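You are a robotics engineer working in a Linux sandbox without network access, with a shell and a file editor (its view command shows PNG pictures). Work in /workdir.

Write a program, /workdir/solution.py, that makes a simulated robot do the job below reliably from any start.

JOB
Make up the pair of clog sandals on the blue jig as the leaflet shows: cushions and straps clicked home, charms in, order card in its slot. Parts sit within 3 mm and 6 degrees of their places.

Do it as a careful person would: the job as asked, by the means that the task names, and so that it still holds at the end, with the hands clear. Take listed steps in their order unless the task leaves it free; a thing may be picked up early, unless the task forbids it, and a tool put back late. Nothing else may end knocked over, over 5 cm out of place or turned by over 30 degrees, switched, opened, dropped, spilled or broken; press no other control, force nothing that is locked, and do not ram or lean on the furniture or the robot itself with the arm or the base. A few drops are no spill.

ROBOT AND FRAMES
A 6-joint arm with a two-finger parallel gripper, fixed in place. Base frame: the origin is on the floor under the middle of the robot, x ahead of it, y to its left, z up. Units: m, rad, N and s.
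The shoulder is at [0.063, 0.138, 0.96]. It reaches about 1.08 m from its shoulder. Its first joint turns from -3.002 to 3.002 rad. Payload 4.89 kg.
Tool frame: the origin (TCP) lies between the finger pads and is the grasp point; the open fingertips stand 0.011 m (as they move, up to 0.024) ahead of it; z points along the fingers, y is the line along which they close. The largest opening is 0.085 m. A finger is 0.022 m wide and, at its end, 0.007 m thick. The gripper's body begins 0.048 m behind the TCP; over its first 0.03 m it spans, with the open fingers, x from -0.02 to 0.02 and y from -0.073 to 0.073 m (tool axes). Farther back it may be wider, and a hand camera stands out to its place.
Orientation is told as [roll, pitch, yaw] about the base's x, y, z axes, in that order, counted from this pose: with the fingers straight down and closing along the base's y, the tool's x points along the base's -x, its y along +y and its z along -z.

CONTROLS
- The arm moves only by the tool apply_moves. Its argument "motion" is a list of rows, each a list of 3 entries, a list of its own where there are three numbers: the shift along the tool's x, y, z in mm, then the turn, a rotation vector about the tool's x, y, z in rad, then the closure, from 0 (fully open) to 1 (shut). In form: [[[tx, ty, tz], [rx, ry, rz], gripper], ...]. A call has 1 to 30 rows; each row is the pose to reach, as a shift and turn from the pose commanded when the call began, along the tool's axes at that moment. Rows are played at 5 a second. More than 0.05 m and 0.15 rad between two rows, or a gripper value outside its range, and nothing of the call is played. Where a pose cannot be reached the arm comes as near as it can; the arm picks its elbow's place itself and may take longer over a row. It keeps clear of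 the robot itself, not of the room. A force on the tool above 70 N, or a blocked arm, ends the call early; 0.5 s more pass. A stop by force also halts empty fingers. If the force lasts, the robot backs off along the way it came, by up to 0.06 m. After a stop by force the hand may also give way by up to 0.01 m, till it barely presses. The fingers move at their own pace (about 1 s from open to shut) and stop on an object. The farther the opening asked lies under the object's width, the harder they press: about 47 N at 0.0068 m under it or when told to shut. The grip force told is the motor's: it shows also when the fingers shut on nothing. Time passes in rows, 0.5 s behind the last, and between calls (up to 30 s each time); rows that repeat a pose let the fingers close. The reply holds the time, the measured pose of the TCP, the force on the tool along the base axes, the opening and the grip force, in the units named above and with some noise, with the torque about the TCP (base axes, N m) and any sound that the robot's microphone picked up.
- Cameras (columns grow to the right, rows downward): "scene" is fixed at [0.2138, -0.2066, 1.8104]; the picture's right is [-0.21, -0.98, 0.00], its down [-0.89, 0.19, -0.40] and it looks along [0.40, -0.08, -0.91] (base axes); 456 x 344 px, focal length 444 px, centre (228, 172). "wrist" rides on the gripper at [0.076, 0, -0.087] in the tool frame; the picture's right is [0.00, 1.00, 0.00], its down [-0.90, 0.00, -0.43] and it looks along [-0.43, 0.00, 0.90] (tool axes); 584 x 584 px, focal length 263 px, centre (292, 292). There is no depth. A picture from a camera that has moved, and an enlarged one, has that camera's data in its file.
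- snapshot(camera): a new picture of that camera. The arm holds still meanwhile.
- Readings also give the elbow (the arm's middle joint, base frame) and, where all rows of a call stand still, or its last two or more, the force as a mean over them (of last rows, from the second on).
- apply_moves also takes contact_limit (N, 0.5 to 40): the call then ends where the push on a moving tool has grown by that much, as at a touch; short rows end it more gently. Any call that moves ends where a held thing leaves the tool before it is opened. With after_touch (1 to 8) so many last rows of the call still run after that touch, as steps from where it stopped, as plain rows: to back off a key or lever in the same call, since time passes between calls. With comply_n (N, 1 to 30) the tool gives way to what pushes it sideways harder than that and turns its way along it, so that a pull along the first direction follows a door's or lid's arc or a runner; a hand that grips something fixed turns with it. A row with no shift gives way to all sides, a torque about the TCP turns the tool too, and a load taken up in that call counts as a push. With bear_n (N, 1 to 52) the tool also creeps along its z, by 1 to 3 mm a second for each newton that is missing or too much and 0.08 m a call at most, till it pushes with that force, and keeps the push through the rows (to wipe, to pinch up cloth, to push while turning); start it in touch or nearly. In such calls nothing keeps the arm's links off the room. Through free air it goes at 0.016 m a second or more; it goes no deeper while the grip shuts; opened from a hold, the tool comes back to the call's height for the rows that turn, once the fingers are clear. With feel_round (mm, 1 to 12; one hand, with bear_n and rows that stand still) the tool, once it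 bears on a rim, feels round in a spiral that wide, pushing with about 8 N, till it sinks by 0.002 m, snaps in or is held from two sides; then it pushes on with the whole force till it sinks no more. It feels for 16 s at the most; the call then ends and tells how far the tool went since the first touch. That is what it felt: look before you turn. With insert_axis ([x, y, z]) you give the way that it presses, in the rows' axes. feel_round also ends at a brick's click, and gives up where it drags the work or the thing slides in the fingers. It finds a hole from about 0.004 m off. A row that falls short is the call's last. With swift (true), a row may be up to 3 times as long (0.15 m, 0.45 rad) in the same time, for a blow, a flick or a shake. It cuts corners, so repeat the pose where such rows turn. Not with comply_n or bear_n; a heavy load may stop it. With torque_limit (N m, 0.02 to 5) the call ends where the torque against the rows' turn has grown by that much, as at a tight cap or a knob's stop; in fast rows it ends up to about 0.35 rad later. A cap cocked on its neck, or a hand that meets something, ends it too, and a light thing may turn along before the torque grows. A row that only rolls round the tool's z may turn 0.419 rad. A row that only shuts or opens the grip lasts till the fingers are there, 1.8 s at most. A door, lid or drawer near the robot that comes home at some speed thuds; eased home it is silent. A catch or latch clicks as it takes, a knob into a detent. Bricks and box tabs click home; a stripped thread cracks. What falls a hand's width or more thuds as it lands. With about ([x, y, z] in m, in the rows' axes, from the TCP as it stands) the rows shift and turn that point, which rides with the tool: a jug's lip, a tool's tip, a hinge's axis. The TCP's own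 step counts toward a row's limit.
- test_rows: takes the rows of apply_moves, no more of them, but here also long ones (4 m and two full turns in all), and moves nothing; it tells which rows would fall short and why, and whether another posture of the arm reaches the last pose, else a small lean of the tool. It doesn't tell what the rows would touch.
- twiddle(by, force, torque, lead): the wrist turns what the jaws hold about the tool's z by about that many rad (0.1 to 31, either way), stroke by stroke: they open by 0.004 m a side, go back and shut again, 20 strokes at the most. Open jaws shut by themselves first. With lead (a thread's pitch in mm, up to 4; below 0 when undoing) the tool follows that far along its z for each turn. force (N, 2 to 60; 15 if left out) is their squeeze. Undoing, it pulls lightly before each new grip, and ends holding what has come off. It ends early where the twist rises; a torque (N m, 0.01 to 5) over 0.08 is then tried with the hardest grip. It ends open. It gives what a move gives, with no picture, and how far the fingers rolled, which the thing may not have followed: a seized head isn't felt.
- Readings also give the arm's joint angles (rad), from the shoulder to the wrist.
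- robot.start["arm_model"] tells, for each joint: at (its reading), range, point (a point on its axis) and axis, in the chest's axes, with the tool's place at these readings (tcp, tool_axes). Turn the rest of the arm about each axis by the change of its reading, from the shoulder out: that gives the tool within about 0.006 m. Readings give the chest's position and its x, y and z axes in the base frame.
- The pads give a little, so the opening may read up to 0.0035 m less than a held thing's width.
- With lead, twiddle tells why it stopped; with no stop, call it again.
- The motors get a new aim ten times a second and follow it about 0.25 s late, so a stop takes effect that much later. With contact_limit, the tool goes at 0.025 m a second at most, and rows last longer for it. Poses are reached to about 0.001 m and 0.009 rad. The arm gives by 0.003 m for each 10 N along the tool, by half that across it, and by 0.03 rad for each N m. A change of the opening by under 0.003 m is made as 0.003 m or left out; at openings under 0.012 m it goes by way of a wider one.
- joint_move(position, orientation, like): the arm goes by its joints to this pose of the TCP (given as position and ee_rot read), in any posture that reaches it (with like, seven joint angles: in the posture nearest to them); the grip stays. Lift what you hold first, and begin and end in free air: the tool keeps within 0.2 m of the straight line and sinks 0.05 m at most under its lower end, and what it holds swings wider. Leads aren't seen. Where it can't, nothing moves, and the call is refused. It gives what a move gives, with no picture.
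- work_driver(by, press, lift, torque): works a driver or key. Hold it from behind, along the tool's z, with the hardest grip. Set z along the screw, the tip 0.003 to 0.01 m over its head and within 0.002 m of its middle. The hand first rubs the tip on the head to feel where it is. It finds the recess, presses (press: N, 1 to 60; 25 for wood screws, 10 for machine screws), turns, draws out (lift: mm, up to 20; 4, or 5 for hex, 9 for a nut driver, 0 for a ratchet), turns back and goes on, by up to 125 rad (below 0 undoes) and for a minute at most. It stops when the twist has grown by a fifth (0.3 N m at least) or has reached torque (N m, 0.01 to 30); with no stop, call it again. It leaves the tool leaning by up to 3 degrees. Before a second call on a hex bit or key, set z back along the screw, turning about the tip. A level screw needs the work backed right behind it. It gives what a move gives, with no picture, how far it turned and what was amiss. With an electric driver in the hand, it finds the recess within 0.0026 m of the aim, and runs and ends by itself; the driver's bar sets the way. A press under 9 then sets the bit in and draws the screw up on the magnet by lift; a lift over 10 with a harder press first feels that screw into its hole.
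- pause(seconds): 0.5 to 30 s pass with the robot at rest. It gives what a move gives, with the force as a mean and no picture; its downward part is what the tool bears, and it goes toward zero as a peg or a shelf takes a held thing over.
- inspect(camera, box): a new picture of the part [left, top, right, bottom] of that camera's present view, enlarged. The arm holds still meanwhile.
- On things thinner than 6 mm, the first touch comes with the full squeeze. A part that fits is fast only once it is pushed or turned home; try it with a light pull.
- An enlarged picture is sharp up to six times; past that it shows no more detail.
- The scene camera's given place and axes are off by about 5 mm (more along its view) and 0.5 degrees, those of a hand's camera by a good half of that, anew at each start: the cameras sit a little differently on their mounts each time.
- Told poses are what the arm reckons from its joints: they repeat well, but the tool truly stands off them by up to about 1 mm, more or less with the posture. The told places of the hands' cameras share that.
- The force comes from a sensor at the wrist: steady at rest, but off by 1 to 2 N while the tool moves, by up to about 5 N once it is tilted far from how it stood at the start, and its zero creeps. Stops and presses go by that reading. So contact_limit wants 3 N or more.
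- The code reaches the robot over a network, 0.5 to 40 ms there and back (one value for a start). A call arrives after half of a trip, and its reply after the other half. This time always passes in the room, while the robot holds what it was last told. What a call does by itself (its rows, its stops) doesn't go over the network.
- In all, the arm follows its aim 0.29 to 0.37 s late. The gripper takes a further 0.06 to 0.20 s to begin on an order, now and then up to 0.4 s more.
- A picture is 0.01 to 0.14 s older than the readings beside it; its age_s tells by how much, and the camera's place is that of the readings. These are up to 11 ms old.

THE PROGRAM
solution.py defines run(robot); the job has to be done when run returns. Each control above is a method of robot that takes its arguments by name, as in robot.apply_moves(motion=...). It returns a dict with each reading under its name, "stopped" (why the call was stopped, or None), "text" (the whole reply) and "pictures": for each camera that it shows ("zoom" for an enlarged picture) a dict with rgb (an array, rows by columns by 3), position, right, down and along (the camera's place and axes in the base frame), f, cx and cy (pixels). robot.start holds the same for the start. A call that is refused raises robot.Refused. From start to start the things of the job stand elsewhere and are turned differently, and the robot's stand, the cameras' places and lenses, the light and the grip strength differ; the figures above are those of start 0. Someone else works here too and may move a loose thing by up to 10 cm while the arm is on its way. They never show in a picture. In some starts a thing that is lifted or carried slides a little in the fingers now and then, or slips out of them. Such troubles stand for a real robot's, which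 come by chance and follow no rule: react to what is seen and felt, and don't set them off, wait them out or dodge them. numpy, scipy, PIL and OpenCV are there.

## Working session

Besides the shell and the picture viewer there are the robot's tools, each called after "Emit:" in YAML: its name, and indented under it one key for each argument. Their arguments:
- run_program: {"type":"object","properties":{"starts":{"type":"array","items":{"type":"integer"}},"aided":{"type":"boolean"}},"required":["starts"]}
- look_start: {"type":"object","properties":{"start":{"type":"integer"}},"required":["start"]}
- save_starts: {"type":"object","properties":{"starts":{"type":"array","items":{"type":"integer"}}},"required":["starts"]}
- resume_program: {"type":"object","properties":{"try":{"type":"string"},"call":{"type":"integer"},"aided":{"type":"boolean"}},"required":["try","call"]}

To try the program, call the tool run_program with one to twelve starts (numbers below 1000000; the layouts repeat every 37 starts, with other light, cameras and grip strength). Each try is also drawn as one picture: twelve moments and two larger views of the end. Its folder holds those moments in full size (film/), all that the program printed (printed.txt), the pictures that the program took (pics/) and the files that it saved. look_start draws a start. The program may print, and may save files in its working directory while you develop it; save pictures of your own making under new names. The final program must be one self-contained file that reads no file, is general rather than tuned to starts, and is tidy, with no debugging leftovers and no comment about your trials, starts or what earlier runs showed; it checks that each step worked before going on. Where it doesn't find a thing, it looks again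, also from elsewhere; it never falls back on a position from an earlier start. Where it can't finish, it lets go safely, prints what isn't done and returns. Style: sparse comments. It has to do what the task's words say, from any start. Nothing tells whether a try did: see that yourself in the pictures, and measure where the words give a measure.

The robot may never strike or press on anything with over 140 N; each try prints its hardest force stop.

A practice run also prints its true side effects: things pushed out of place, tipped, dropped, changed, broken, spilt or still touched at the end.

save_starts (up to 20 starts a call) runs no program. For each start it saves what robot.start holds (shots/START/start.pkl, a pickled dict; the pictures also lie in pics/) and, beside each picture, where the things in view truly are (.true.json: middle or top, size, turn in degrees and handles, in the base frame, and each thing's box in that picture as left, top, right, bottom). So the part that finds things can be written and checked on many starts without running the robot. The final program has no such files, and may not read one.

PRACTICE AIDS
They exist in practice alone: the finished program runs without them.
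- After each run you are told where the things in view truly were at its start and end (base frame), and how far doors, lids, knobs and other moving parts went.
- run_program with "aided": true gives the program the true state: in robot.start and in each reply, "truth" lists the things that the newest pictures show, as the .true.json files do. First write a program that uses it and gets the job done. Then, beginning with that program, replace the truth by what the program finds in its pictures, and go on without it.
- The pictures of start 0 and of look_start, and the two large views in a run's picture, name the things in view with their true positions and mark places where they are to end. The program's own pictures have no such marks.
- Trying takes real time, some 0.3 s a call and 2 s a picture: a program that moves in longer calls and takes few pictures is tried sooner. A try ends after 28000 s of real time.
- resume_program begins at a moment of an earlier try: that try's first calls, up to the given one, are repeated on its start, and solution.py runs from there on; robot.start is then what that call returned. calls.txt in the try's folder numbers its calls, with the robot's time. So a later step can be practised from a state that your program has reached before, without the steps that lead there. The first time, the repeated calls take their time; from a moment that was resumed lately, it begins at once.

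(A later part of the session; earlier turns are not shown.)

```bash
cd /workdir; cat dev/plan.py dev/parts.py dev/drop.py
```

```text
from arm import *
from functools import cache


def lattice(xs, ys, zs):
    return np.stack(np.meshgrid(xs, ys, zs), -1).reshape(-1, 3).astype(float)


def patch(x=(0, 0), y=(0, 0), z=(0, 0)):
    return lattice(*(np.linspace(a, b, int(np.clip(b - a + 1, 1, 12))) for a, b in (x, y, z)))


def pinches(kind):
    """Where a part can be held: closing line, width, the faces that the pads can touch, and a cost."""
    if kind is TIP:
        return [(EX, 30, patch(z=(12, 43)), 0), (EY, 54.8, patch(x=(6, 26), z=(0, 8)), 0.6)]
    if kind is HEEL:
        return [(EY, 54.8, patch(x=(4, 26), z=(0, 16)), 0), (EX, 58.5, patch(y=(-6, 6), z=(0, 16)), 0.4),
                (EZ, 16, patch((-20, 22), (-18, 18), (8, 8)), 1)]
    if kind.large:
        side = 1 if kind is LEFT_SOLE else -1
        return [(unit([-0.06 * side, 1, 0]), 56.5, patch((56, 76), (4.5 * side,) * 2, (15, 30)), 0)]
    if kind is CUSHION:
        return [(EY, 41.8, patch(x=(-7, 7), z=(0, 7)), 0), (EX, 50.4, patch(y=(-4, 4), z=(0, 7)), 0.4),
                (EZ, 9, patch((-20, 20), (-16, 16), (4.5, 4.5)), 1)]
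    if kind in (TOE_STRAP, INSTEP_STRAP):
        half, top, bulge = (15, 39.4, 26.7) if kind is TOE_STRAP else (12, 49.4, 33.5)
        return [(EX, 2 * half, patch(y=(-10, 10), z=(top - 3, top)), 0), (EY, 82, patch((-half, half), z=(bulge,) * 2), 0.6),
                (EZ, 3, patch((-half, half), (-10, 10), (top - 1.5,) * 2), 1), (EY, 59.2, patch(x=(-7, 7), z=(0, 7)), 1)]
    if kind.small:
        width, top = (21.6, 15) if kind is DAISY else (18, 16)
        return [(turn(EZ * a) @ EY, width, patch(z=(8, top)), 0) for a in np.arange(8) * np.pi / 8]
    return [(EX, 1.6, patch(y=(-10, 10), z=(24, 45)), 0)]


class Grips:
    """All the ways of holding a kind of part: tool poses in the part's frame, with widths and costs."""

    def __init__(self, kind):
        poses, widths, costs = [], [], []
        for axis, width, faces, cost in pinches(kind):
            tip, centre, found = finger_reach(width), faces.mean(0), []
            first = EZ if abs(axis[2]) < 0.5 else EX
            shifts = lattice([-8, -4, 0, 4, 8], [0], np.arange(-12, 20, 1.5))
            for a in np.radians(np.arange(0, 360, 7.5)):
                z = turn(axis * a) @ first
                R = np.c_[np.cross(axis, z), axis, z]
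                touch, body = ((p - centre) @ R - shifts[:, None] for p in (faces, kind.dust))
                inset = np.stack([6.3 - np.abs(touch[..., 0]), -4.7 - touch[..., 2]])
                depth = 4.7 + np.maximum(inset.min(0), 0) - np.linalg.norm(np.minimum(inset, 0), axis=0)
                cover = np.clip(np.minimum(depth, touch[..., 2] + 34) / 3, 0, 1).mean(1)
                x, y, ahead = np.abs(body[..., 0]), np.abs(body[..., 1]), body[..., 2]
                struck = (y > width / 2 + 1.8) & (x < 12) & (ahead < 1.5) & (y < width / 2 + 22)
                struck |= (ahead < -35) & (x < 22) & (y > width / 2 + 1.8) | (ahead + tip < -44) & (x < 45)
                for shift, share in zip(shifts[~struck.any(1)], cover[~struck.any(1)]):
                    found.append((pose(centre + R @ (shift - tip * EZ), R), share, abs(shift[0]) / 40 + max(shift[2] - 10, 0) / 60))
            best = max(share for _, share, _ in found)
            for G, share, extra in found:
                if share > 0.3 * best:
                    poses += [G, G @ spin(EZ, 180)]
                    widths += [width] * 2
                    costs += [cost + extra + 2 * (1 - share / best) ** 2] * 2
        self.poses, self.widths, self.costs = np.array(poses), np.array(widths), np.array(costs)


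grips_of = cache(Grips)


@cache
def hand_points(shut, opened):
    """Points on the fingertips over their stroke, and on the rest of the gripper with its camera."""
    tips, body = [], []
    outline = [(-11, -18), (-11, -14), (-11, -10), (-11, -7), (-11, -4.7), (-9.6, -1.4), (-6.3, 0), (-2.1, 0)]
    outline = np.r_[outline, np.multiply(outline, [-1, 1])]
    for width in {shut, opened}:
        h, tip = width / 2, finger_reach(width)
        for y in (h + 0.5, h + 3.3, h + 6.55):
            tips += [np.c_[outline[:, 0], np.full(len(outline), s * y), outline[:, 1] + tip] for s in (-1, 1)]
        tips.append(lattice([-8.5, -4, 0, 4, 8.5], [-h - 15, -h - 11, h + 11, h + 15], [tip - 12]))
    for ys, xs, z in (([h + 3, h + 12], [-10, 10], tip - 27), (h + np.array([3, 13, 23, 32]), [-16, 0, 16], tip - 40),
                      (np.linspace(5, 62 + 0.26 * h, 7), [-20, 0, 20], -52), (np.linspace(5, 62 + 0.26 * h, 7), [-20, 20], -66)):
        body.append(lattice(xs, np.r_[ys, np.negative(ys)], [z]))
    body += [level(circle(53, n=24), z) for z in (-82, -97, -112, -127)]
    body.append(lattice(np.linspace(52, 113, 6), [-21, -7, 7, 21], [-74, -100, -135]))
    return np.concatenate(tips), np.concatenate(body)


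class Space:
    """The room that the arm has, as height maps widened for the fingertips, the gripper and the arm's links."""

    def __init__(self, scene, arm, things):
        self.arm, heights = arm, np.maximum(scene.ground, -120)
        for thing in things:
            stamp(heights, thing.kind.shape, thing.T)
        self.heights = heights
        self.maps = [cv2.dilate(heights, cv2.getStructuringElement(cv2.MORPH_ELLIPSE, (5, 5))),
                     cv2.dilate(heights, np.ones((15, 15))) + 3]
        self.arm_floor = np.maximum(cv2.dilate(heights, np.ones((49, 49))) + 64, cv2.dilate(heights, np.ones((91, 91))) + 48)
        self.airway = np.maximum(self.maps[1], 46)
        self.roomy = cv2.dilate(heights, cv2.getStructuringElement(cv2.MORPH_ELLIPSE, (11, 11)))

    def over(self, heights, poses, points):
        spots = points @ poses[:, :3, :3].transpose(0, 2, 1) + poses[:, None, :3, 3]
        return (spots[..., 2] - height_at(heights, spots)).min(1)

    def clearance(self, poses, shut, opened, least=-np.inf, leeway=0.0):
        """How far each tool pose could sink before anything touches; -inf where it is out of reach."""
        ok, links = self.arm.links(poses, leeway)
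        gap = np.where(ok, (links[..., 2] - height_at(self.arm_floor, links)).min(1), -np.inf)
        for heights, points in zip(self.maps, hand_points(round(shut), round(opened))):
            live = np.nonzero(gap > least)[0]
            gap[live] = np.minimum(gap[live], self.over(heights, poses[live], points))
        return gap

    def path_clear(self, path, widths, load, margin):
        poses = np.array(path)
        poses = np.concatenate([poses, (poses[1:] * 2 + poses[:-1]) / 3, (poses[1:] + poses[:-1] * 2) / 3])
        if self.clearance(poses, *widths, leeway=1).min() < margin:
            return False
        points = hand_points(*map(round, widths))[0]
        return self.over(self.airway, poses, points if load is None else np.r_[points, load]).min() >= margin


def opening_for(width, gap):
    return np.minimum(width + 2 * gap, FULL_OPEN)


def backed(poses, distance):
    return poses @ pose(-distance * EZ)


def slant(poses):
    return np.degrees(np.arccos(np.clip(-poses[..., 2, 2], -1, 1)))


BACK_OFF, STEEPEST = 45.0, 72.0


class Plan:
    def __init__(self, grip, width, gap, place, cost, staged):
        self.grip, self.width, self.gap, self.place, self.cost, self.staged = grip, width, gap, place, cost, staged


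def pick_costs(space, kind, T):
    """For every grip, the cost of taking the part at T with it (inf where it can't) and the gap beside each finger."""
    grips = grips_of(kind)
    poses = T @ grips.poses
    costs, gaps = np.full(len(poses), np.inf), np.zeros(len(poses))
    usable = (slant(poses) < STEEPEST) & (np.abs(poses[:, 2, 1]) < 0.55)
    for width in np.unique(grips.widths):
        for gap, extra in ((6, 0), (3, 0.5)):
            i = np.nonzero(usable & (grips.widths == width) & np.isinf(costs))[0]
            opened = opening_for(width, gap)
            for back in (0, 12, BACK_OFF):
                i = i[space.clearance(backed(poses[i], back), opened if back else width, opened, 1) > 1.2]
            i = i[space.arm.links(pose(25 * EZ) @ poses[i])[0]]
            snug = space.over(space.roomy, poses[i], hand_points(round(width), round(opened))[0])
            costs[i] = grips.costs[i] + extra + 0.6 * np.clip(1 - snug / 2.5, 0, 1) + (slant(poses[i]) / 60) ** 2 + 4 * poses[i, 2, 1] ** 2
            gaps[i] = gap
    return costs, gaps


def best_place(space, kind, costs, gaps, places, slack, staged=False):
    """The cheapest of those grips that can also bring the part to one of the places, or to within slack over it."""
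    grips, best = grips_of(kind), None
    for place in places:
        i = np.nonzero(costs < (best.cost if best else np.inf))[0]
        i = i[slant(place @ grips.poses[i]) < STEEPEST]
        for width in np.unique(grips.widths[i]):
            k = i[grips.widths[i] == width]
            poses = place @ grips.poses[k]
            short = np.maximum(1.2 - space.clearance(poses, width, opening_for(width, 3), -slack), 0)
            total = costs[k] + (slant(poses) / 50) ** 2 + 0.35 * np.minimum(short, 9) + 8 * poses[:, 2, 1] ** 2
            total += 0.3 * np.maximum(np.abs(space.arm.roll(poses)) - 2.5, 0) / 0.5
            total[(short > slack) | ~space.arm.links(pose(70 * EZ) @ poses)[0]] = np.inf
            j = total.argmin()
            if total[j] < (best.cost if best else np.inf):
                best = Plan(grips.poses[k[j]], width, gaps[k[j]], place, total[j], staged)
                best.short = short[j]  #dbg
    return best
from models import *


def leaning(axis, degrees, count):
    """Directions at that angle from the axis, evenly round it."""
    across = unit(np.cross(axis, [0.0, 1.0, 0.0] if abs(axis[1]) < 0.9 else EX))
    return [turn(axis * 2 * np.pi * i / count) @ turn(across * np.radians(degrees)) @ axis for i in range(count)]


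def tipped(R, up):
    """R turned the shortest way so that its own direction `up` points up."""
    axis = np.cross(R @ up, EZ)
    return turn(unit(axis if np.linalg.norm(axis) > 1e-6 else EX) * np.radians(angle(R @ up, EZ))) @ R


class Kind:
    """A kind of part: its shape, the paints that betray it, and the ways up in which it can lie on a flat top."""

    def __init__(self, name, shape, count, paints, ups, lean=0):
        self.name, self.shape, self.count, self.paints, self.ups = name, shape, count, paints, unit(ups)
        low, high = shape.vertices.min(0), shape.vertices.max(0)
        self.middle, self.size = (low + high) / 2, np.linalg.norm(high - low)
        self.small, self.large = self.size < 40, self.size > 150
        self.dust = shape.dust(2 if self.small else 6 if self.large else 3)
        self.telling = (YELLOW, GOLD) if self.small else paints[:1]
        self.least = 8 if self.small else 2000 if self.large else 60
        self.reaches = (2.5, 1.5, 1) if self.small else (12, 8, 5, 3, 2, 1.2) if self.large else (5, 3, 2, 1.2)
        yaws = 12 if self.small else 90 if self.large else 30
        ups = list(self.ups) + (leaning(self.ups[0], lean, 4) if lean else [])
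        self.lies = [turn(EZ * 2 * np.pi * i / yaws) @ tipped(np.eye(3), up) for up in ups for i in range(yaws)]

    def stances(self, R):
        """The ways of lying on a flat top that come near this orientation."""
        ups = self.ups
        if self.small:
            ups = ups @ turn(-EZ * np.arctan2(R[2, 1], R[2, 0]))
        elif self.name.endswith('strap'):
            ups = np.r_[ups, [-EX]]
        return [tipped(R, up) for up in ups if angle(R @ up, EZ) < 38]


def charm_ups(*tilts):
    return [turn(EY * np.radians(tilt)) @ EZ for tilt in tilts]


TIP = Kind('heel tip', tip_shape(), 2, (BLACK, STEEL), [EZ, -EX, (0, 1, -0.65), (0, -1, -0.65)], 15)
HEEL = Kind('heel', heel_shape(), 2, (BROWN,), [EZ, -EX, EY], 15)
LEFT_SOLE = Kind('left sole', sole_shape(1), 1, (TAN,), [EZ])
RIGHT_SOLE = Kind('right sole', sole_shape(-1), 1, (TAN,), [EZ])
CUSHION = Kind('cushion', cushion_shape(), 2, (CREAM,), [EZ], 20)
TOE_STRAP = Kind('toe strap', strap_shape(TOE_ARCH, 15, 9.7, (-13.5, 13.5), RED), 2, (RED, BLACK), [EX, EZ, -EZ], 18)
INSTEP_STRAP = Kind('instep strap', strap_shape(INSTEP_ARCH, 12, 7.65, (0,), LEATHER), 2, (LEATHER, BLACK), [EX, EZ, -EZ], 18)
DAISY = Kind('daisy', daisy_shape(), 4, (WHITE, YELLOW, GOLD), charm_ups(0, 43, 90, 160, 180))
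STUD = Kind('stud', stud_shape(), 2, (GOLD,), charm_ups(0, 48, 90, 160, 180))
CARD = Kind('order card', card_shape(), 1, (KHAKI,), [EX])
JIG_KIND = Kind('jig', jig_shape(True), 1, (BLUE,), [EZ])
KINDS = [LEFT_SOLE, RIGHT_SOLE, TOE_STRAP, TIP, CUSHION, HEEL, INSTEP_STRAP, CARD, DAISY, STUD]

DROP = 0.16
plain_play = Hand.play


def dropping_play(self, poses, width=None, **options):
    job = STATE.get('job')
    if job and 'rng' not in STATE:
        STATE['rng'] = np.random.default_rng(int(self.robot.start['pictures']['wrist']['rgb'].sum()) + SEED)
    rng = STATE.get('rng')
    if job and job.held and job.held.kind is not CARD and len(poses) >= 4 and not options and poses[0] is not poses[1] and poses[-1][2, 3] > 30 \
            and STATE.get('drops', 0) < 7 and self.holds() and rng.random() < DROP * (1 if len(poses) > 7 else 0.35):
        k = int(rng.integers(1, min(len(poses), 27)))
        STATE['drops'] = STATE.get('drops', 0) + 1
        back = inv(self.aim)
        rows = [[(back @ T)[:3, 3].tolist(), rotvec(back @ T).tolist(), float(np.clip(1 - (self.asked if i < k else self.width + 8) / FULL_OPEN, 0, 1))]
                for i, T in enumerate((poses + poses[-1:] * 3)[:k + 3])]
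        self.read(self.robot.apply_moves(motion=rows))
        self.aim = self.T
        self.rest(1.0)
        plain_play(self, [self.aim] * 2)
        log('DROPPED', job.held.kind.name, apply(self.T, job.held.middle), 'holds', self.holds())
        return 'injected drop'
    return plain_play(self, poses, width, **options)


Hand.play = dropping_play
SEED = 0
```

```bash
cd /workdir; cat dev/arm.py dev/rep.sh; grep -n "" runs/022_start51/log.txt | tail -90 | cut -c1-230
```

```text
from scene import *

DOWNWARD = np.diag([-1.0, 1.0, -1.0])
MOUNT = pose([76.32, 0, -86.75], np.array([[0, 1, 0], [-0.90259, 0, -0.43051], [-0.43051, 0, 0.90259]]).T)
FULL_OPEN = 85.2
ROLL_LIMIT, SWING_LIMIT = 2.98, 1.8


class Trouble(Exception):
    """Something went wrong; the step can be begun again."""


def check(stopped):
    if stopped:
        raise Trouble(stopped)


def finger_reach(width):
    """How far the fingertips stand ahead of the TCP at that opening."""
    return np.interp(width, [0, 10, 21, 32, 42, 53, 64, 75, 85.2], [24, 24.3, 24.1, 23.6, 22.6, 20.8, 18.2, 15, 11.2])


def pads_shape(width):
    bend = np.radians(np.linspace(0, 90, 5))
    corner = np.c_[6.3 + 4.7 * np.cos(bend), 4.7 * np.sin(bend) - 4.7]
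    x, z = np.r_[[(11, -37.4)], corner, corner[::-1] * [-1, 1], [(-11, -37.4)]].T
    shape = Shape()
    for side in (-1, 1):
        shape.loft([np.c_[x, np.full(len(x), side * (width / 2 + t)), z + finger_reach(width)] for t in (0, 6.55)], BLACK)
    return shape.done()


def linkage_shape(width):
    """The rest of the gripper, roughly, as far as it can hide things from the wrist camera."""
    shape, h, tip = Shape(), width / 2, finger_reach(width)
    for s in (-1, 1):
        shape.box(-8.5, 8.5, s * (h + 6.7), s * (h + 15), tip - 45, tip - 9)
        shape.box(-14, 14, s * (h + 1.5), s * (h + 34), tip - 75, tip - 37.6)
        shape.loft([level(rectangle(-20.5, 20.5, s * y - 8.5, s * y + 8.5), z) for y, z in ((13, -80), (h + 8, tip - 38))])
    return shape.box(-32, 32, -40, 40, -84, -64).done()


def picture_pose(picture):
    axes = np.array([picture['right'], picture['down'], picture['along']], float).T
    return pose(np.array(picture['position']) * 1000, Rotation.from_matrix(axes).as_matrix())


class Kinematics:
    """The arm in its elbow-up posture. All functions take poses in the work frame, one or many."""

    UPPER, FORE, SIDE, WRIST, HAND = 425.0, 392.0, 134.0, 100.0, 242.0

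    def __init__(self, start):
        self.shoulder = (np.array(start['chest position']) + start['arm_model']['point'][0]) * 1000
        self.left, self.shunned = EY, []

    def frame(self, tcp, z):
        centre = tcp - self.HAND * z
        d = centre - self.shoulder
        span = np.maximum(np.hypot(d[..., 0], d[..., 1]), self.SIDE + 1)
        swing = np.arctan2(d[..., 1], d[..., 0]) - np.arcsin(self.SIDE / span)
        left = np.stack([-np.sin(swing), np.cos(swing), 0 * swing], -1)
        return centre, left, unit(np.cross(left, z))

    def roll(self, T):
        back = self.frame(T[..., :3, 3], T[..., :3, 2])[2]
        return np.arctan2(-(back * T[..., :3, 1]).sum(-1), (back * T[..., :3, 0]).sum(-1))

    def with_roll(self, tcp, z, roll):
        z = unit(z)
        x = turn(z * roll) @ self.frame(tcp, z)[2]
        return pose(tcp, np.c_[x, np.cross(z, x), z])

    def links(self, T, leeway=0.0):
        """Whether the pose is in reach, and points along the wrist and forearm. Leeway 1 uses up half the margins."""
        z = T[..., :3, 2]
        centre, left, back = self.frame(T[..., :3, 3], z)
        knuckle = centre + self.WRIST * back
        wrist = knuckle - self.SIDE * left
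        span = np.linalg.norm(wrist - self.shoulder, axis=-1, keepdims=True)
        ahead = (wrist - self.shoulder) / span
        along = (span ** 2 + self.UPPER ** 2 - self.FORE ** 2) / (2 * span)
        elbow = self.shoulder + ahead * along + np.cross(ahead, left) * np.sqrt(np.maximum(self.UPPER ** 2 - along ** 2, 0))
        ok = (span[..., 0] < self.UPPER + self.FORE - 6 + 3 * leeway) & (span[..., 0] > 260 - 10 * leeway)
        ok &= (np.abs(self.roll(T)) < ROLL_LIMIT + 0.035 * leeway) & (np.abs((left * z).sum(-1)) < 0.93 + 0.02 * leeway)
        ok &= left @ self.left > np.cos(SWING_LIMIT + 0.025 * leeway)
        for P in self.shunned if not leeway else ():
            ok &= (np.linalg.norm(T[..., :3, 3] - P[:3, 3], axis=-1) > 40) | ((T[..., :3, :3] * P[:3, :3]).sum((-1, -2)) < 2.9)
        chain = [centre + 85 * z, centre, knuckle, wrist, wrist + 0.4 * (elbow - wrist)]
        return ok, np.stack([a + k * (b - a) for a, b in zip(chain, chain[1:]) for k in (0, 1 / 3, 2 / 3)] + chain[-1:], -2)


class Hand:
    """Moves the tool and takes pictures. Poses are in millimetres, in the work frame."""

    def __init__(self, robot):
        self.robot, self.arm = robot, Kinematics(robot.start)
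        self.base, self.mount, self.told_error = np.eye(4), MOUNT, np.zeros(6)
        self.asked, self.clicks = FULL_OPEN, 0
        self.read(robot.start)
        self.aim = self.T

    def set_frame(self, T):
        """Make T, given in the present work frame, the new work frame."""
        self.base, self.T, self.aim = (inv(T) @ A for A in (self.base, self.T, self.aim))
        self.arm.shoulder, self.arm.left = apply(inv(T), self.arm.shoulder), self.arm.left @ T[:3, :3]
        self.told_error = (self.told_error.reshape(2, 3) @ T[:3, :3]).ravel()

    def read(self, reply):
        self.reply = reply
        R = Rotation.from_euler('xyz', reply['ee_rot']).as_matrix() @ DOWNWARD
        self.T = self.base @ pose(np.array(reply['position']) * 1000, R)
        self.force = self.base[:3, :3] @ reply.get('mean force', reply['ft_force'])
        self.width = reply['grip_width'] * 1000
        return self.listen(reply)

    def listen(self, reply):
        sounds = reply.get('text', '').partition('heard:')[2]
        self.clicks += 'snap' in sounds or 'click' in sounds
        return reply

    def play(self, poses, width=None, **options):
        """Run through the poses. Returns why the robot stopped early, or None."""
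        self.asked = self.asked if width is None else width
        closure = float(np.clip(1 - self.asked / FULL_OPEN, 0, 1))
        for i in range(0, len(poses), 30):
            chunk, back = poses[i:i + 30], inv(self.aim)
            rows = [[(back @ T)[:3, 3].tolist(), rotvec(back @ T).tolist(), closure] for T in chunk]
            try:
                reply = self.read(self.robot.apply_moves(motion=rows, **options))
            except self.robot.Refused as refusal:
                raise Trouble(f'a move was refused: {refusal}')
            short = np.linalg.norm(offset(self.T, chunk[-1]) * [1, 1, 1, 200, 200, 200]) > (3 if 'out of reach' in reply['text'] else 30)
            amiss = 'the arm touched something' if 'leant on' in reply['text'] else 'the arm fell short' if short else None
            if amiss and not reply['stopped']:
                self.arm.shunned.append(poses[-1])
            if reply['stopped'] or amiss or 'bear_n' in options:
                self.aim = self.T
                return reply['stopped'] or amiss
            self.aim = chunk[-1]
        return None

    def line(self, T, step=35.0, start=None):
        start = self.aim if start is None else start
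        change = offset(start, T)
        n = int(max(1, np.ceil(np.linalg.norm(change[:3]) / step), np.ceil(np.linalg.norm(change[3:]) / 0.12)))
        return [nudge(start, change * (i + 1) / n) for i in range(n)]

    def sweep(self, A, B, step=40.0):
        """Poses from A to B that keep the last joint within its range."""
        roll_a, roll_b = self.arm.roll(A), self.arm.roll(B)
        turned = abs(roll_b - roll_a) + np.radians(angle(A[:3, 2], B[:3, 2]))
        n = int(max(1, np.ceil(np.linalg.norm(B[:3, 3] - A[:3, 3]) / step), np.ceil(turned / 0.13)))
        while n < 200:
            path = [self.arm.with_roll(*(a + (b - a) * i / n for a, b in ((A[:3, 3], B[:3, 3]), (A[:3, 2], B[:3, 2]), (roll_a, roll_b))))
                    for i in range(n + 1)]
            if all(np.linalg.norm(offset(P, Q)[3:]) < 0.145 for P, Q in zip(path, path[1:])):
                return path[1:]
            n += 1 + n // 8
        raise Trouble('the wrist cannot turn that way')

    def land(self, T, point):
        """Bring a point of the tool's frame to just where it is at T.
        Small corrections drown in the joints' play, so each is made by a hop that moves them all."""
        out = unit((T[:3, 3] - self.arm.shoulder) * [1, 1, 0])
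        aside = out + np.cross(EZ, out) + EZ
        hop = nudge(T, np.r_[3 * aside + EZ, 0.012 * aside])
        for attempt in range(5):
            stopped = self.play([hop, hop, T, T])
            miss, twist = apply(self.T, point) - apply(T, point), offset(T, self.T)[3:]
            if stopped or (np.linalg.norm(miss[:2]) < 0.3 + 0.05 * attempt and np.linalg.norm(twist) < 0.009):
                break
            self.aim = nudge(self.aim, 0.6 * offset(T, self.T))
        log('   landed', attempt, miss, twist * 57.3)  #dbg
        return stopped

    def move(self, T, step=35.0, **options):
        return self.play(self.line(T, step), **options)

    def grip(self, width):
        return self.play([self.aim] * 2, width)

    def rest(self, seconds=0.5):
        return self.read(self.robot.pause(seconds=seconds))

    def holds(self):
        return self.width > self.asked + 0.9

    def look(self, points=None, margin=0.0):
        """A wrist picture, enlarged to the given points with that margin in millimetres."""
        if points is None:
            picture = self.listen(self.robot.snapshot(camera='wrist'))['pictures']['wrist']
        else:
            first = self.robot.start['pictures']['wrist']
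            size = first['rgb'].shape[0]
            q = apply(inv(self.T @ self.mount), np.reshape(points, (-1, 3)))
            depth = np.maximum(q[:, 2:], 20)
            pixels, pad = q[:, :2] / depth * first['f'] + [first['cx'], first['cy']], margin * first['f'] / depth
            low, high = np.clip((pixels - pad).min(0), 0, size), np.clip((pixels + pad).max(0), 0, size)
            side = int(np.clip((high - low).max(), size / 6 + 1, size))
            left, top = np.clip((low + high - side) / 2, 0, size - side).astype(int).tolist()
            picture = self.listen(self.robot.inspect(camera='wrist', box=[left, top, left + side, top + side]))['pictures']['zoom']
        told = self.base @ picture_pose(picture) @ inv(MOUNT)
        tool = nudge(told, -self.told_error)
        view = View(picture, tool @ self.mount)
        view.tool, view.told_error = tool, offset(self.T, told)
        view.width = self.width  #dbg
        view.blockers = [(pads_shape(self.width), tool), (linkage_shape(self.width), tool)]
        return view
#!/bin/bash
# usage: rep.sh 017  -> short report per start
for d in /workdir/runs/$1_start*; do
  echo "## $(basename $d) calls $(tail -1 $d/log.txt | cut -d' ' -f1) $(cat $d/printed.txt | tr '\n' ' ' | cut -c1-${2:-160})"
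  awk '/ == /{name=$3" "$4" "$5} /TROUBLE|UNDONE|DROPPED|drag/{print "   "name" | "$0}' $d/log.txt | cut -c1-130
done
462:c807    shot 171 trace left sole 0.81
463:c807 trace right sole 0.85 0.91 moved 0.40 -> [-96.4 -55.9] -0.28
464:c807    shot 172 trace right sole 0.85
465:c835    shot 173 survey instep strap 0.87 instep strap 0.84
466:c835 missing [('toe strap', 1)] least (np.float64(0.46), 'daisy')
467:c835 == right toe strap 14
468:c837 trace jig 0.83 0.62 moved 0.32 -> [1.3 -0.2] -0.06
469:c837    shot 174 trace jig 0.83
470:c837 trace left sole 0.80 0.63 moved 0.17 -> [-96.2 55.8] 0.40
471:c837    shot 175 trace left sole 0.80
472:c837 trace right sole 0.84 0.91 moved 0.51 -> [-96.6 -55.8] -0.31
473:c837    shot 176 trace right sole 0.84
474:c865    shot 177 survey instep strap 0.87 instep strap 0.84
475:c865 missing [('toe strap', 1)] least (np.float64(0.45), 'daisy')
476:c865 == right toe strap 15
477:c867 trace jig 0.83 0.61 moved 0.48 -> [1.5 -0.6] -0.06
478:c867    shot 178 trace jig 0.83
479:c867 trace left sole 0.80 0.63 moved 0.48 -> [-96.0 55.4] 0.42
480:c867    shot 179 trace left sole 0.80
481:c867 trace right sole 0.85 0.92 moved 0.54 -> [-96.4 -56.1] -0.33
482:c867    shot 180 trace right sole 0.85
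483:c895    shot 181 survey instep strap 0.87 instep strap 0.84
484:c895 missing [('toe strap', 1)] least (np.float64(0.5), 'daisy')
485:c895 == right toe strap 16
486:c897 trace jig 0.84 0.62 moved 0.20 -> [1.5 -0.2] -0.07
487:c897    shot 182 trace jig 0.84
488:c897 trace left sole 0.80 0.63 moved 0.22 -> [-96.1 55.9] 0.36
489:c897    shot 183 trace left sole 0.80
490:c897 trace right sole 0.82 0.91 moved 0.53 -> [-96.5 -56.0] -0.27
491:c897    shot 184 trace right sole 0.82
492:c925    shot 185 survey instep strap 0.87 instep strap 0.84
493:c925 missing [('toe strap', 1)] least (np.float64(0.48), 'daisy')
494:c925 == right toe strap 17
495:c927 trace jig 0.84 0.62 moved 0.54 -> [1.3 -0.5] -0.03
496:c927    shot 186 trace jig 0.84
497:c927 trace left sole 0.79 0.64 moved 0.12 -> [-96.3 55.7] 0.38
498:c927    shot 187 trace left sole 0.79
499:c927 trace right sole 0.84 0.92 moved 0.69 -> [-96.7 -56.1] -0.31
500:c927    shot 188 trace right sole 0.84
501:c955    shot 189 survey instep strap 0.87 instep strap 0.84
502:c955 missing [('toe strap', 1)] least (np.float64(0.43), 'daisy')
503:c955 == right toe strap 18
504:c957 trace jig 0.84 0.61 moved 0.26 -> [1.4 -0.2] -0.06
505:c957    shot 190 trace jig 0.84
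506:c957 trace left sole 0.81 0.64 moved 0.24 -> [-96.2 55.8] 0.41
507:c957    shot 191 trace left sole 0.81
508:c957 trace right sole 0.84 0.91 moved 0.50 -> [-96.6 -55.9] -0.29
509:c957    shot 192 trace right sole 0.84
510:c985    shot 193 survey instep strap 0.87 instep strap 0.84
511:c985 missing [('toe strap', 1)] least (np.float64(0.46), 'daisy')
512:c985 == right toe strap 19
513:c987 trace jig 0.83 0.62 moved 0.52 -> [1.2 -0.4] -0.06
514:c987    shot 194 trace jig 0.83
515:c987 trace left sole 0.80 0.63 moved 0.10 -> [-96.3 55.7] 0.38
516:c987    shot 195 trace left sole 0.80
517:c987 trace right sole 0.84 0.92 moved 0.69 -> [-96.7 -56.0] -0.30
518:c987    shot 196 trace right sole 0.84
519:c1015    shot 197 survey instep strap 0.87 instep strap 0.84
520:c1015 missing [('toe strap', 1)] least (np.float64(0.48), 'daisy')
521:c1015 == right toe strap 20
522:c1017 trace jig 0.84 0.62 moved 0.19 -> [1.5 -0.2] -0.07
523:c1017    shot 198 trace jig 0.84
524:c1017 trace left sole 0.79 0.63 moved 0.26 -> [-96.1 55.9] 0.37
525:c1017    shot 199 trace left sole 0.79
526:c1017 trace right sole 0.83 0.91 moved 0.42 -> [-96.5 -55.9] -0.31
527:c1017    shot 200 trace right sole 0.83
528:c1045    shot 201 survey instep strap 0.87 instep strap 0.84
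529:c1045 missing [('toe strap', 1)] least (np.float64(0.51), 'daisy')
530:c1048 refit jig 0.79 0.68 [0.7 -0.5] -0.08 -> [0.7 -0.5] -0.08
531:c1048    shot 202 refit jig 0.79
532:c1048 AUDIT left heel tip [-1.4 0.6 -0.1] yaw -0.03 tilt 0
533:c1048 AUDIT right heel tip [-1.3 1.5 -0.1] yaw -0.03 tilt 0
534:c1048 AUDIT left heel [-1.4 0.6 0.4] yaw 0.97 tilt 0
535:c1048 AUDIT right heel [-0.6 0.8 0.4] yaw -0.03 tilt 0
536:c1048 AUDIT left sole [-0.4 1.7 0.4] yaw -0.03 tilt 0
537:c1048 AUDIT right sole [-0.3 0.5 0.4] yaw -0.03 tilt 0
538:c1048 AUDIT left cushion [-1.3 0.6 0.9] yaw 179.97 tilt 0
539:c1048 AUDIT right cushion [-0.5 0.8 0.9] yaw 179.97 tilt 0
540:c1048 AUDIT left toe strap [-0.2 2.1 0.7] yaw -0.03 tilt 0
541:c1048 AUDIT right toe strap [-0.0 107.7 0.7] yaw -0.03 tilt 0
542:c1048 AUDIT left instep strap unseen
543:c1048 AUDIT right instep strap unseen
544:c1048 AUDIT left daisy 1 [47.7 -288.6 -56.8] yaw 0.97 tilt 0
545:c1048 AUDIT left daisy 2 [47.8 -261.6 -56.8] yaw 0.97 tilt 0
546:c1048 AUDIT right daisy 1 [47.9 -183.0 -56.8] yaw 0.97 tilt 0
547:c1048 AUDIT right daisy 2 [47.9 -156.0 -56.8] yaw 0.97 tilt 0
548:c1048 AUDIT left stud [114.5 132.4 -67.5] yaw 207.97 tilt 0
549:c1048 AUDIT right stud [114.6 251.6 -67.5] yaw 207.97 tilt 0
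550:c1048 AUDIT order card [9.1 -199.6 -12.6] yaw -90.03 tilt 4
551:c1048 cpu 387.22
```

```bash
cd /workdir; grep -n "toe strap\|missing\|TROUBLE\|DROPPED" runs/022_start51/log.txt | head -70 | cut -c1-260; ls runs/022_start51; cat runs/022_start51/printed.txt
```

```text
3:c35 missing [] least (np.float64(0.47), 'daisy')
147:c215 DROPPED cushion [-47.8 -421.1 30.4] holds False
148:c215 TROUBLE injected drop
149:c221    shot 52 round toe strap 0.81 toe strap 0.83
150:c221 missing []
176:c248 == left toe strap 1
183:c254    shot 64 examine toe strap 0.70
184:c254 examined toe strap 0.70 [-12.6 388.2 15.1]r[65.9 -71.3 66.1] tilt 89.92 moved [-0.9 0.3 0.2]
186:c256    shot 65 hover toe strap 0.88
190:c262    shot 66 in hand toe strap 0.88
192:c265 == left toe strap 2
199:c271    shot 70 examine toe strap 0.75
200:c271 examined toe strap 0.75 [-26.2 -266.7 15.7]r[72.4 -67.2 72.8] tilt 89.91 moved [-0.6 1.5 0.7]
202:c273    shot 71 hover toe strap 0.83
205:c279 DROPPED toe strap [-46.4 -258.5 92.7] holds False
206:c279 TROUBLE injected drop
208:c285 missing []
209:c285 == left toe strap 4
216:c291    shot 76 examine toe strap 0.75
217:c291 examined toe strap 0.75 [-39.0 -270.5 15.7]r[1.5 -90.0 1.7] tilt 90.00 moved [-0.1 0.5 0.6]
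219:c293    shot 77 hover toe strap 0.90
222:c299 DROPPED toe strap [-52.5 -258.7 92.0] holds False
223:c299 TROUBLE injected drop
225:c305 missing []
226:c305 == left toe strap 6
233:c311    shot 82 examine toe strap 0.91
234:c311 examined toe strap 0.91 [-97.2 -254.0 39.6]r[176.9 -33.4 0.0] tilt 179.98 moved [-0.0 0.4 0.2]
236:c313    shot 83 hover toe strap 0.96
240:c319    shot 84 in hand toe strap 0.81
242:c322 == left toe strap 7
249:c328    shot 88 examine toe strap 0.69
250:c328 examined toe strap 0.69 [-99.0 298.6 15.9]r[-0.4 -90.3 -0.4] tilt 90.31 moved [2.0 -0.5 -0.6]
252:c331    shot 89 hover toe strap 0.92
255:c337 DROPPED toe strap [63.8 53.7 79.6] holds False
256:c337 TROUBLE injected drop
258:c343 missing []
259:c343 == left toe strap 9
266:c349    shot 94 examine toe strap 0.76
267:c349 examined toe strap 0.76 [123.2 93.8 54.1]r[171.2 55.3 0.1] tilt 179.93 moved [-0.5 0.4 0.1]
269:c351    shot 95 hover toe strap 0.79
273:c356    shot 96 in hand toe strap 0.91
275:c359 == left toe strap 10
282:c365    shot 100 examine toe strap 0.67
283:c365 examined toe strap 0.67 [-102.2 289.0 15.8]r[-110.4 29.8 110.1] tilt 90.18 moved [1.4 0.1 1.3]
285:c367 TROUBLE the arm fell short
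287:c373 missing []
288:c373 == left toe strap 12
295:c379    shot 105 examine toe strap 0.74
296:c379 examined toe strap 0.74 [-102.4 289.1 15.1]r[-110.1 29.9 110.3] tilt 89.92 moved [-0.2 0.1 -0.6]
298:c382    shot 106 hover toe strap 0.73
301:c388 DROPPED toe strap [-63.4 223.6 90.6] holds False
302:c388 TROUBLE injected drop
304:c394 missing []
305:c394 == left toe strap 14
312:c400    shot 111 examine toe strap 0.72
313:c400 examined toe strap 0.72 [-64.3 228.8 15.1]r[-5.2 -89.8 -5.0] tilt 89.92 moved [-0.8 0.2 0.3]
315:c402    shot 112 hover toe strap 0.63
318:c408 DROPPED toe strap [-65.4 -39.4 111.9] holds False
319:c408 TROUBLE injected drop
321:c414 missing [('toe strap', 1)]
322:c414 == left toe strap 16
329:c420    shot 117 examine toe strap 0.90
330:c420 examined toe strap 0.90 [-120.5 -350.9 1.0]r[-0.2 0.1 149.9] tilt 0.20 moved [0.3 -0.1 -0.8]
332:c422    shot 118 hover toe strap 1.03
336:c427    shot 119 in hand toe strap 0.93
342:c436 refit toe strap 0.77 0.51 [0.0 -0.2] 0.02 -> [63.6 53.6] 0.13
343:c436    shot 121 refit toe strap 0.77
350:c445 == right toe strap 1
358:c475 missing [('toe strap', 1)] least (np.float64(0.45), 'daisy')
359:c475 == right toe strap 2
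calls.txt
film
film.png
log.txt
pics
printed.txt
shots.pkl
solution.py
text.txt
Stopped: the right toe strap could not be fitted
Traceback (most recent call last):
  File "solution.py", line 2094, in run
    job.assemble()
    ~~~~~~~~~~~~^^
  File "solution.py", line 2057, in assemble
    raise Trouble(f'the {step.name} could not be fitted')
<run_path>.Trouble: the right toe strap could not be fitted
Not done: right toe strap, left instep strap, right instep strap, left daisy 1, left daisy 2, right daisy 1, right daisy 2, left stud, right stud, order card
```

```bash
cd /workdir; cat dev/dbg.py dev/shots.py; dev/rep.sh 022 60
```

```text
import pickle, time, sys, re
LOG = open('log.txt', 'w')
STATE = {'n': 0, 'calls': 0, 't0': time.process_time()}


def fmt(x):
    if isinstance(x, np.ndarray):
        if x.shape == (4, 4):
            return fmt(x[:3, 3]) + 'r' + fmt(np.degrees(rotvec(x)))
        return '[' + ' '.join('%.1f' % v for v in x.ravel()) + ']'
    return '%.2f' % x if isinstance(x, (float, np.floating)) else str(x)


def log(*a):
    print('c%d' % STATE['calls'], *map(fmt, a), file=LOG, flush=True)


def keep(name, views, things):
    STATE['n'] += 1
    data = [dict(jpg=cv2.imencode('.jpg', v.rgb, [1, 96])[1], f=v.f, cx=v.centre[0] + .5, cy=v.centre[1] + .5, T=v.T, tool=v.tool, width=v.width) for v in views]
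    SHOTS.append((STATE['n'], name, data, [(t.kind.name, t.T, t.score) for t in things]))
    log('   shot', STATE['n'], name, *['%s %.2f' % (t.kind.name, t.score) for t in things[:2]])


SHOTS = []


class Spy:
    def __init__(self, robot):
        self.robot = robot

    def __getattr__(self, name):
        f = getattr(self.robot, name)
        if name in ('start', 'Refused'):
            return f

        def call(**k):
            STATE['calls'] += 1
            r = f(**k)
            print('c%d' % STATE['calls'], name, {a: b for a, b in k.items() if a != 'motion'}, len(k.get('motion', [])), re.sub(r'(joint angles|elbow|chest position|chest axes|joints allow)[^|]*\|? ?', '', r['text'].replace('\n', ' | '))[:700], file=TEXT, flush=True)
            return r
        return call


TEXT = open('text.txt', 'w')
plain_run = run


def audit(robot):
    job = STATE['job']
    hand = job.hand
    if 'truth' not in robot.start:
        return
    jig = Thing(JIG_KIND, np.eye(4))
    job.refit(jig, [hand.look(jig.points(), 5)], doubt=1.5)
    seen = {}
    for box in ([0, 0, 292, 584], [292, 0, 584, 584]):
        r = robot.inspect(camera='wrist', box=box)
        for t in r['truth'] if isinstance(r['truth'], list) else r['truth']['things']:
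            seen[t['name'], tuple(t['centre'])] = t
    for step in job.steps:
        b = step.base
        T = step.seat
        while b.base:
            T, b = b.seat @ T, b.base
        want = apply(jig.T @ T, step.kind.middle)
        key = step.kind.name.split()[-1] if not step.kind.small else step.kind.name
        key = {'heel': 'clog heel', 'strap': step.kind.name}.get(key, key)
        c = [(np.linalg.norm(apply(hand.base, np.array(t['centre']) * 1000) - want), i, t) for i, t in enumerate(seen.values()) if key in t['name']]
        if c:
            d, _, t = min(c)
            log('AUDIT', step.name, apply(hand.base, np.array(t['centre']) * 1000) - want, 'yaw', t['yaw'] + np.degrees(rotvec(hand.base)[2]), 'tilt', t['tilt'])
        else:
            log('AUDIT', step.name, 'unseen')


def run(robot):
    try:
        plain_run(Spy(robot))
        audit(robot)
    finally:
        job = STATE.get('job')
        log('cpu', time.process_time() - STATE['t0'])
        extra = job and dict(base=job.hand.base, mount=job.hand.mount, shoulder=job.hand.arm.shoulder, board=job.scene.board, richness=job.scene.richness, leaflet=job.scene.fixed[-1][1])
        pickle.dump((extra, SHOTS), open('shots.pkl', 'wb'))
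import sys, pickle; sys.path.insert(0,'/workdir/dev')
from job import *
K={k.name:k for k in KINDS+[JIG_KIND]}
def load(run):
    extra,shots=pickle.load(open(f'/workdir/runs/{run}/shots.pkl','rb'))
    out={}
    for n,name,data,things in shots:
        out[n]=(name,data,[(K[a],T,s) for a,T,s in things])
    return extra,out
def view_of(d):
    v=View(dict(rgb=cv2.imdecode(d['jpg'],1),f=d['f'],cx=d['cx'],cy=d['cy']),d['T'])
    v.tool,v.width=d['tool'],d['width']; v.blockers=[(pads_shape(v.width),v.tool),(linkage_shape(v.width),v.tool)]
    return v
def over(v,things,size=330,label='',crop=None):
    im=(255*(v.rgb/255.)**.8).astype(np.uint8)
    M=np.float32([[size/len(im),0,0],[0,size/len(im),0]])
    if crop is not None:
        c,r=crop; p=v.project(c); z=size/(2*r*v.scale(c)); M=np.float32([[z,0,size/2-z*p[0]],[0,z,size/2-z*p[1]]])
    im=cv2.warpAffine(im,M,(size,size),flags=cv2.INTER_CUBIC)
    for k,T,*_ in things:
        sh=getattr(k,'shape',k)
        kk,part,kind=edge_points(sh,T,v,200)
        if len(kk):
            for q in edge_frame(sh,T,v,kk,part)[1]: cv2.circle(im,tuple(np.int32((M@np.r_[q,1])*16)),9,(0,255,0),-1,cv2.LINE_AA,4)
    cv2.putText(im,label,(2,12),0,.42,(0,0,255))
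    return im
def grid(ims,nc,name='/workdir/tmp/a.png'):
    ims=list(ims)
    while len(ims)%nc: ims.append(ims[0]*0)
    cv2.imwrite(name,np.vstack([np.hstack(ims[i:i+nc]) for i in range(0,len(ims),nc)])[...,::-1])
def scene_of(extra):
    sc=Scene(); sc.board,sc.richness=extra['board'],extra['richness']; sc.fix(LEAFLET,extra['leaflet']); return sc
if __name__=='__main__':
    # shots.py run:n,n run:n ... [-s size] [-c cols]
    a=sys.argv[1:]; size=int(a[a.index('-s')+1]) if '-s' in a else 330; nc=int(a[a.index('-c')+1]) if '-c' in a else 4
    ims=[]
    for spec in a:
        if ':' not in spec: continue
        run,ns=spec.split(':'); e,S=load(run)
        for n in map(int,ns.split(',')):
            name,data,things=S[n]
            for d in data: ims.append(over(view_of(d),things,size,'%s %d %s %s'%(run[4:],n,name,' '.join('%.2f'%t[2] for t in things[:1]))))
    grid(ims,min(nc,len(ims)))
## 022_start37 calls c15 
## 022_start46 calls c810 The sandals are made up. 
   left heel 1 | c105 DROPPED heel [-43.9 397.0 52.9] holds False
   left heel 1 | c105 TROUBLE injected drop
   right sole 1 | c189 TROUBLE stopped in row 7: the held thing left the tool; the commanded pose is now the measured one
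   right sole 3 | c209 DROPPED right sole [-14.3 -87.8 89.2] holds False
   right sole 3 | c209 TROUBLE injected drop
   left instep strap | c377 DROPPED instep strap [71.1 206.0 128.2] holds False
   left instep strap | c377 TROUBLE injected drop
   left daisy 1 | c463 DROPPED daisy [104.6 177.6 84.7] holds False
   left daisy 1 | c463 TROUBLE injected drop
   left daisy 2 | c513 DROPPED daisy [145.4 -202.2 82.5] holds False
   left daisy 2 | c513 TROUBLE injected drop
   right daisy 1 | c560 DROPPED daisy [128.2 150.6 88.6] holds False
   right daisy 1 | c560 TROUBLE injected drop
   right daisy 1 | c600 DROPPED daisy [-63.2 -280.0 35.6] holds False
   right daisy 1 | c600 TROUBLE injected drop
   left stud 1 | c705 TROUBLE stopped in row 11: the held thing left the tool; the commanded pose is now the measured one
## 022_start47 calls c15 
## 022_start48 calls c35 
## 022_start49 calls c15 
## 022_start50 calls c35 
## 022_start51 calls c1048 Stopped: the right toe strap could not be fitted Traceback (
   right cushion 1 | c215 DROPPED cushion [-47.8 -421.1 30.4] holds False
   right cushion 1 | c215 TROUBLE injected drop
   left toe strap | c279 DROPPED toe strap [-46.4 -258.5 92.7] holds False
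   left toe strap | c279 TROUBLE injected drop
   left toe strap | c299 DROPPED toe strap [-52.5 -258.7 92.0] holds False
   left toe strap | c299 TROUBLE injected drop
   left toe strap | c337 DROPPED toe strap [63.8 53.7 79.6] holds False
   left toe strap | c337 TROUBLE injected drop
   left toe strap | c367 TROUBLE the arm fell short
   left toe strap | c388 DROPPED toe strap [-63.4 223.6 90.6] holds False
   left toe strap | c388 TROUBLE injected drop
   left toe strap | c408 DROPPED toe strap [-65.4 -39.4 111.9] holds False
   left toe strap | c408 TROUBLE injected drop
## 022_start52 calls c753 Stopped: the right toe strap could not be fitted Traceback (
   right toe strap | c300 DROPPED toe strap [63.5 -51.4 78.8] holds False
   right toe strap | c300 TROUBLE injected drop
   right toe strap | c312 TROUBLE the toe strap is not where it was seen
   right toe strap | c354 TROUBLE the toe strap is not where it was seen
## 022_start53 calls c15 
## 022_start54 calls c1104 The sandals are made up. 
   right heel tip | c74 DROPPED heel tip [-147.1 -272.7 83.3] holds False
   right heel tip | c74 TROUBLE injected drop
   right heel tip | c120 TROUBLE the heel tip does not sit in its place
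   right heel tip | c137 TROUBLE the heel tip does not sit in its place
   right heel tip | c208 TROUBLE the heel tip does not sit in its place
   right heel tip | c225 TROUBLE the heel tip does not sit in its place
   left heel 1 | c315 TROUBLE the heel does not go in
   right heel 1 | c370 DROPPED heel [-17.5 -220.9 71.3] holds False
   right heel 1 | c370 TROUBLE injected drop
   right toe strap | c596 DROPPED toe strap [49.2 -101.0 107.9] holds False
   right toe strap | c596 TROUBLE injected drop
   right toe strap | c616 DROPPED toe strap [67.8 -97.3 96.0] holds False
   right toe strap | c616 TROUBLE injected drop
   right toe strap | c654 DROPPED toe strap [-54.2 169.2 113.1] holds False
   right toe strap | c654 TROUBLE injected drop
   left instep strap | c721 DROPPED instep strap [163.2 322.8 75.0] holds False
   left instep strap | c721 TROUBLE injected drop
   right daisy 2 | c944 DROPPED daisy [81.5 -114.5 94.0] holds False
   right daisy 2 | c944 TROUBLE injected drop
## 022_start55 calls c15 
## 022_start56 calls c832 The sandals are made up. 
   left cushion 1 | c210 DROPPED cushion [-99.4 57.0 87.5] holds False
   left cushion 1 | c210 TROUBLE injected drop
   left toe strap | c277 DROPPED toe strap [-92.9 255.4 112.8] holds False
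   left toe strap | c277 TROUBLE injected drop
   left toe strap | c296 DROPPED toe strap [-99.8 233.4 44.7] holds False
   left toe strap | c296 TROUBLE injected drop
   left toe strap | c333 DROPPED toe strap [-120.3 298.8 40.8] holds True
   left toe strap | c333 TROUBLE injected drop
   right toe strap | c393 DROPPED toe strap [46.9 -51.7 117.8] holds False
   right toe strap | c393 TROUBLE injected drop
   left daisy 2 | c595 DROPPED daisy [-7.2 148.7 97.8] holds False
   left daisy 2 | c595 TROUBLE injected drop
   left stud 1 | c692 TROUBLE stopped in row 9: the held thing left the tool; the commanded pose is now the measured one
```

```bash
cd /workdir; sed -n 318,322p runs/022_start51/log.txt | cut -c1-200;  grep -n "shot" runs/022_start52/log.txt | awk -F: '$1>200 && $1<270' | cut -c1-120 | grep -v trace; sed -n 195,260p runs/022_start52/log.txt | grep -v "shot\|trace" | cut -c1-200; python3 dev/shots.py 022_start51:113 -s 560 -c 2
```

```text
c408 DROPPED toe strap [-65.4 -39.4 111.9] holds False
c408 TROUBLE injected drop
c414    shot 113 round instep strap 0.87 instep strap 0.84
c414 missing [('toe strap', 1)]
c414 == left toe strap 16
210:c291    shot 72 examine toe strap 0.76
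213:c294    shot 73 hover toe strap 0.96
218:c306    shot 74 round instep strap 0.87 instep strap 0.86
227:c312    shot 78 examine toe strap 0.26
230:c318    shot 79 round instep strap 0.87 instep strap 0.86
239:c348    shot 83 survey instep strap 0.87 instep strap 0.86
248:c354    shot 87 examine toe strap 0.31
251:c360    shot 88 round instep strap 0.87 instep strap 0.86
260:c390    shot 92 survey instep strap 0.87 instep strap 0.86
269:c420    shot 96 survey instep strap 0.87 instep strap 0.86
c274    lowered [-0.0 0.1 8.8] short 0 [-0.6 -0.3 0.1] stopped in row 5: the force on the tool changed by as much a
c275    lowered [0.3 0.1 1.0] short 0 [-0.8 0.2 1.3] stopped in row 7: the force on the tool changed by as much a
c278 refit toe strap 0.86 0.51 [0.1 -0.1] -0.11 -> [63.5 53.5] 0.11
c281    touch 1.13
c282    press [-0.1 -0.2 0.9] [-0.7 0.1 7.0] 0
c283    press [0.2 -0.2 0.7] [-2.1 0.1 13.8] 0
c284    press [-0.9 -0.4 -0.3] [-2.0 -0.4 16.6] 1
c285 == right toe strap 1
c291 examined toe strap 0.76 [-216.1 330.5 2.0]r[100.1 -0.6 149.4] tilt 67.63 moved [-0.1 -0.5 -0.1]
c291 plan direct cost 1.57 w 82.00 gap 6.00 short 0.00 slants 30.13 37.50 place [62.2 -51.6 27.0]r[0.0 0.0 0.3]
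c294 hover 0.96 [-0.4 0.2 0.1] [-0.1 -0.1 0.0]
c296 gripped 81.60 of 82.00 force 39.70 [0.8 -0.9 2.3] None [0.4 0.0 0.4]
c300 DROPPED toe strap [63.5 -51.4 78.8] holds False
c300 TROUBLE injected drop
c306 missing []
c306 == right toe strap 3
c312 examined toe strap 0.26 [51.1 -30.4 31.9]r[-6.1 -0.8 4.0] tilt 6.16 moved [-0.5 -0.8 -0.8]
c312 TROUBLE the toe strap is not where it was seen
c318 missing [('toe strap', 1)]
c318 == right toe strap 5
c348 missing [] least (np.float64(0.68), 'toe strap')
c348 == right toe strap 6
c354 examined toe strap 0.31 [44.2 -30.3 34.7]r[-6.5 -1.6 -166.8] tilt 4.59 moved [-7.5 -3.4 -1.4]
c354 TROUBLE the toe strap is not where it was seen
c360 missing [('toe strap', 1)]
c360 == right toe strap 8
```

View /workdir/tmp/a.png

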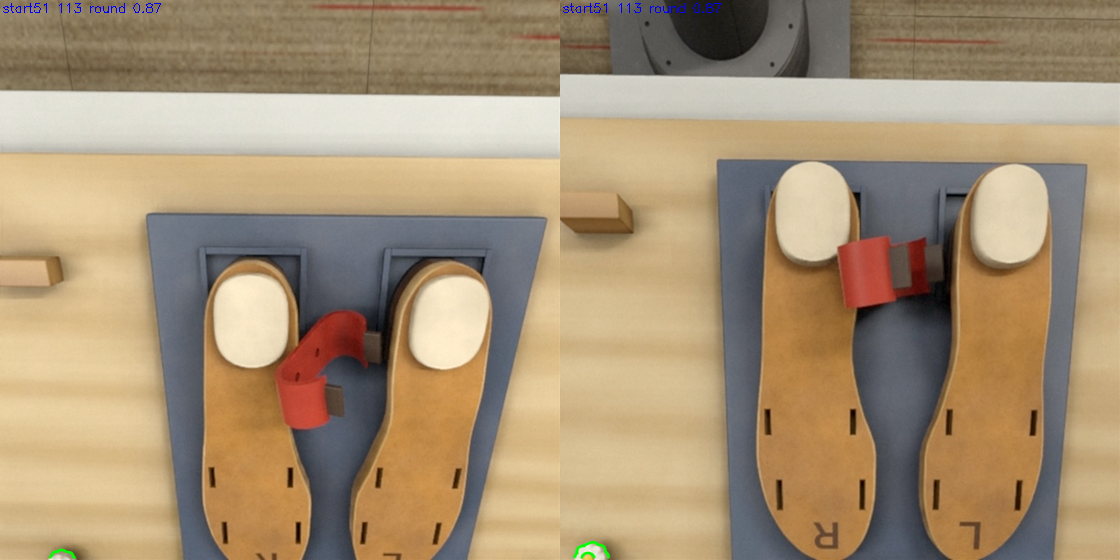

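```bash
cd /workdir; python3 dev/shots.py 022_start52:74,78,87 -s 400 -c 4
```

```text
(no output)
```

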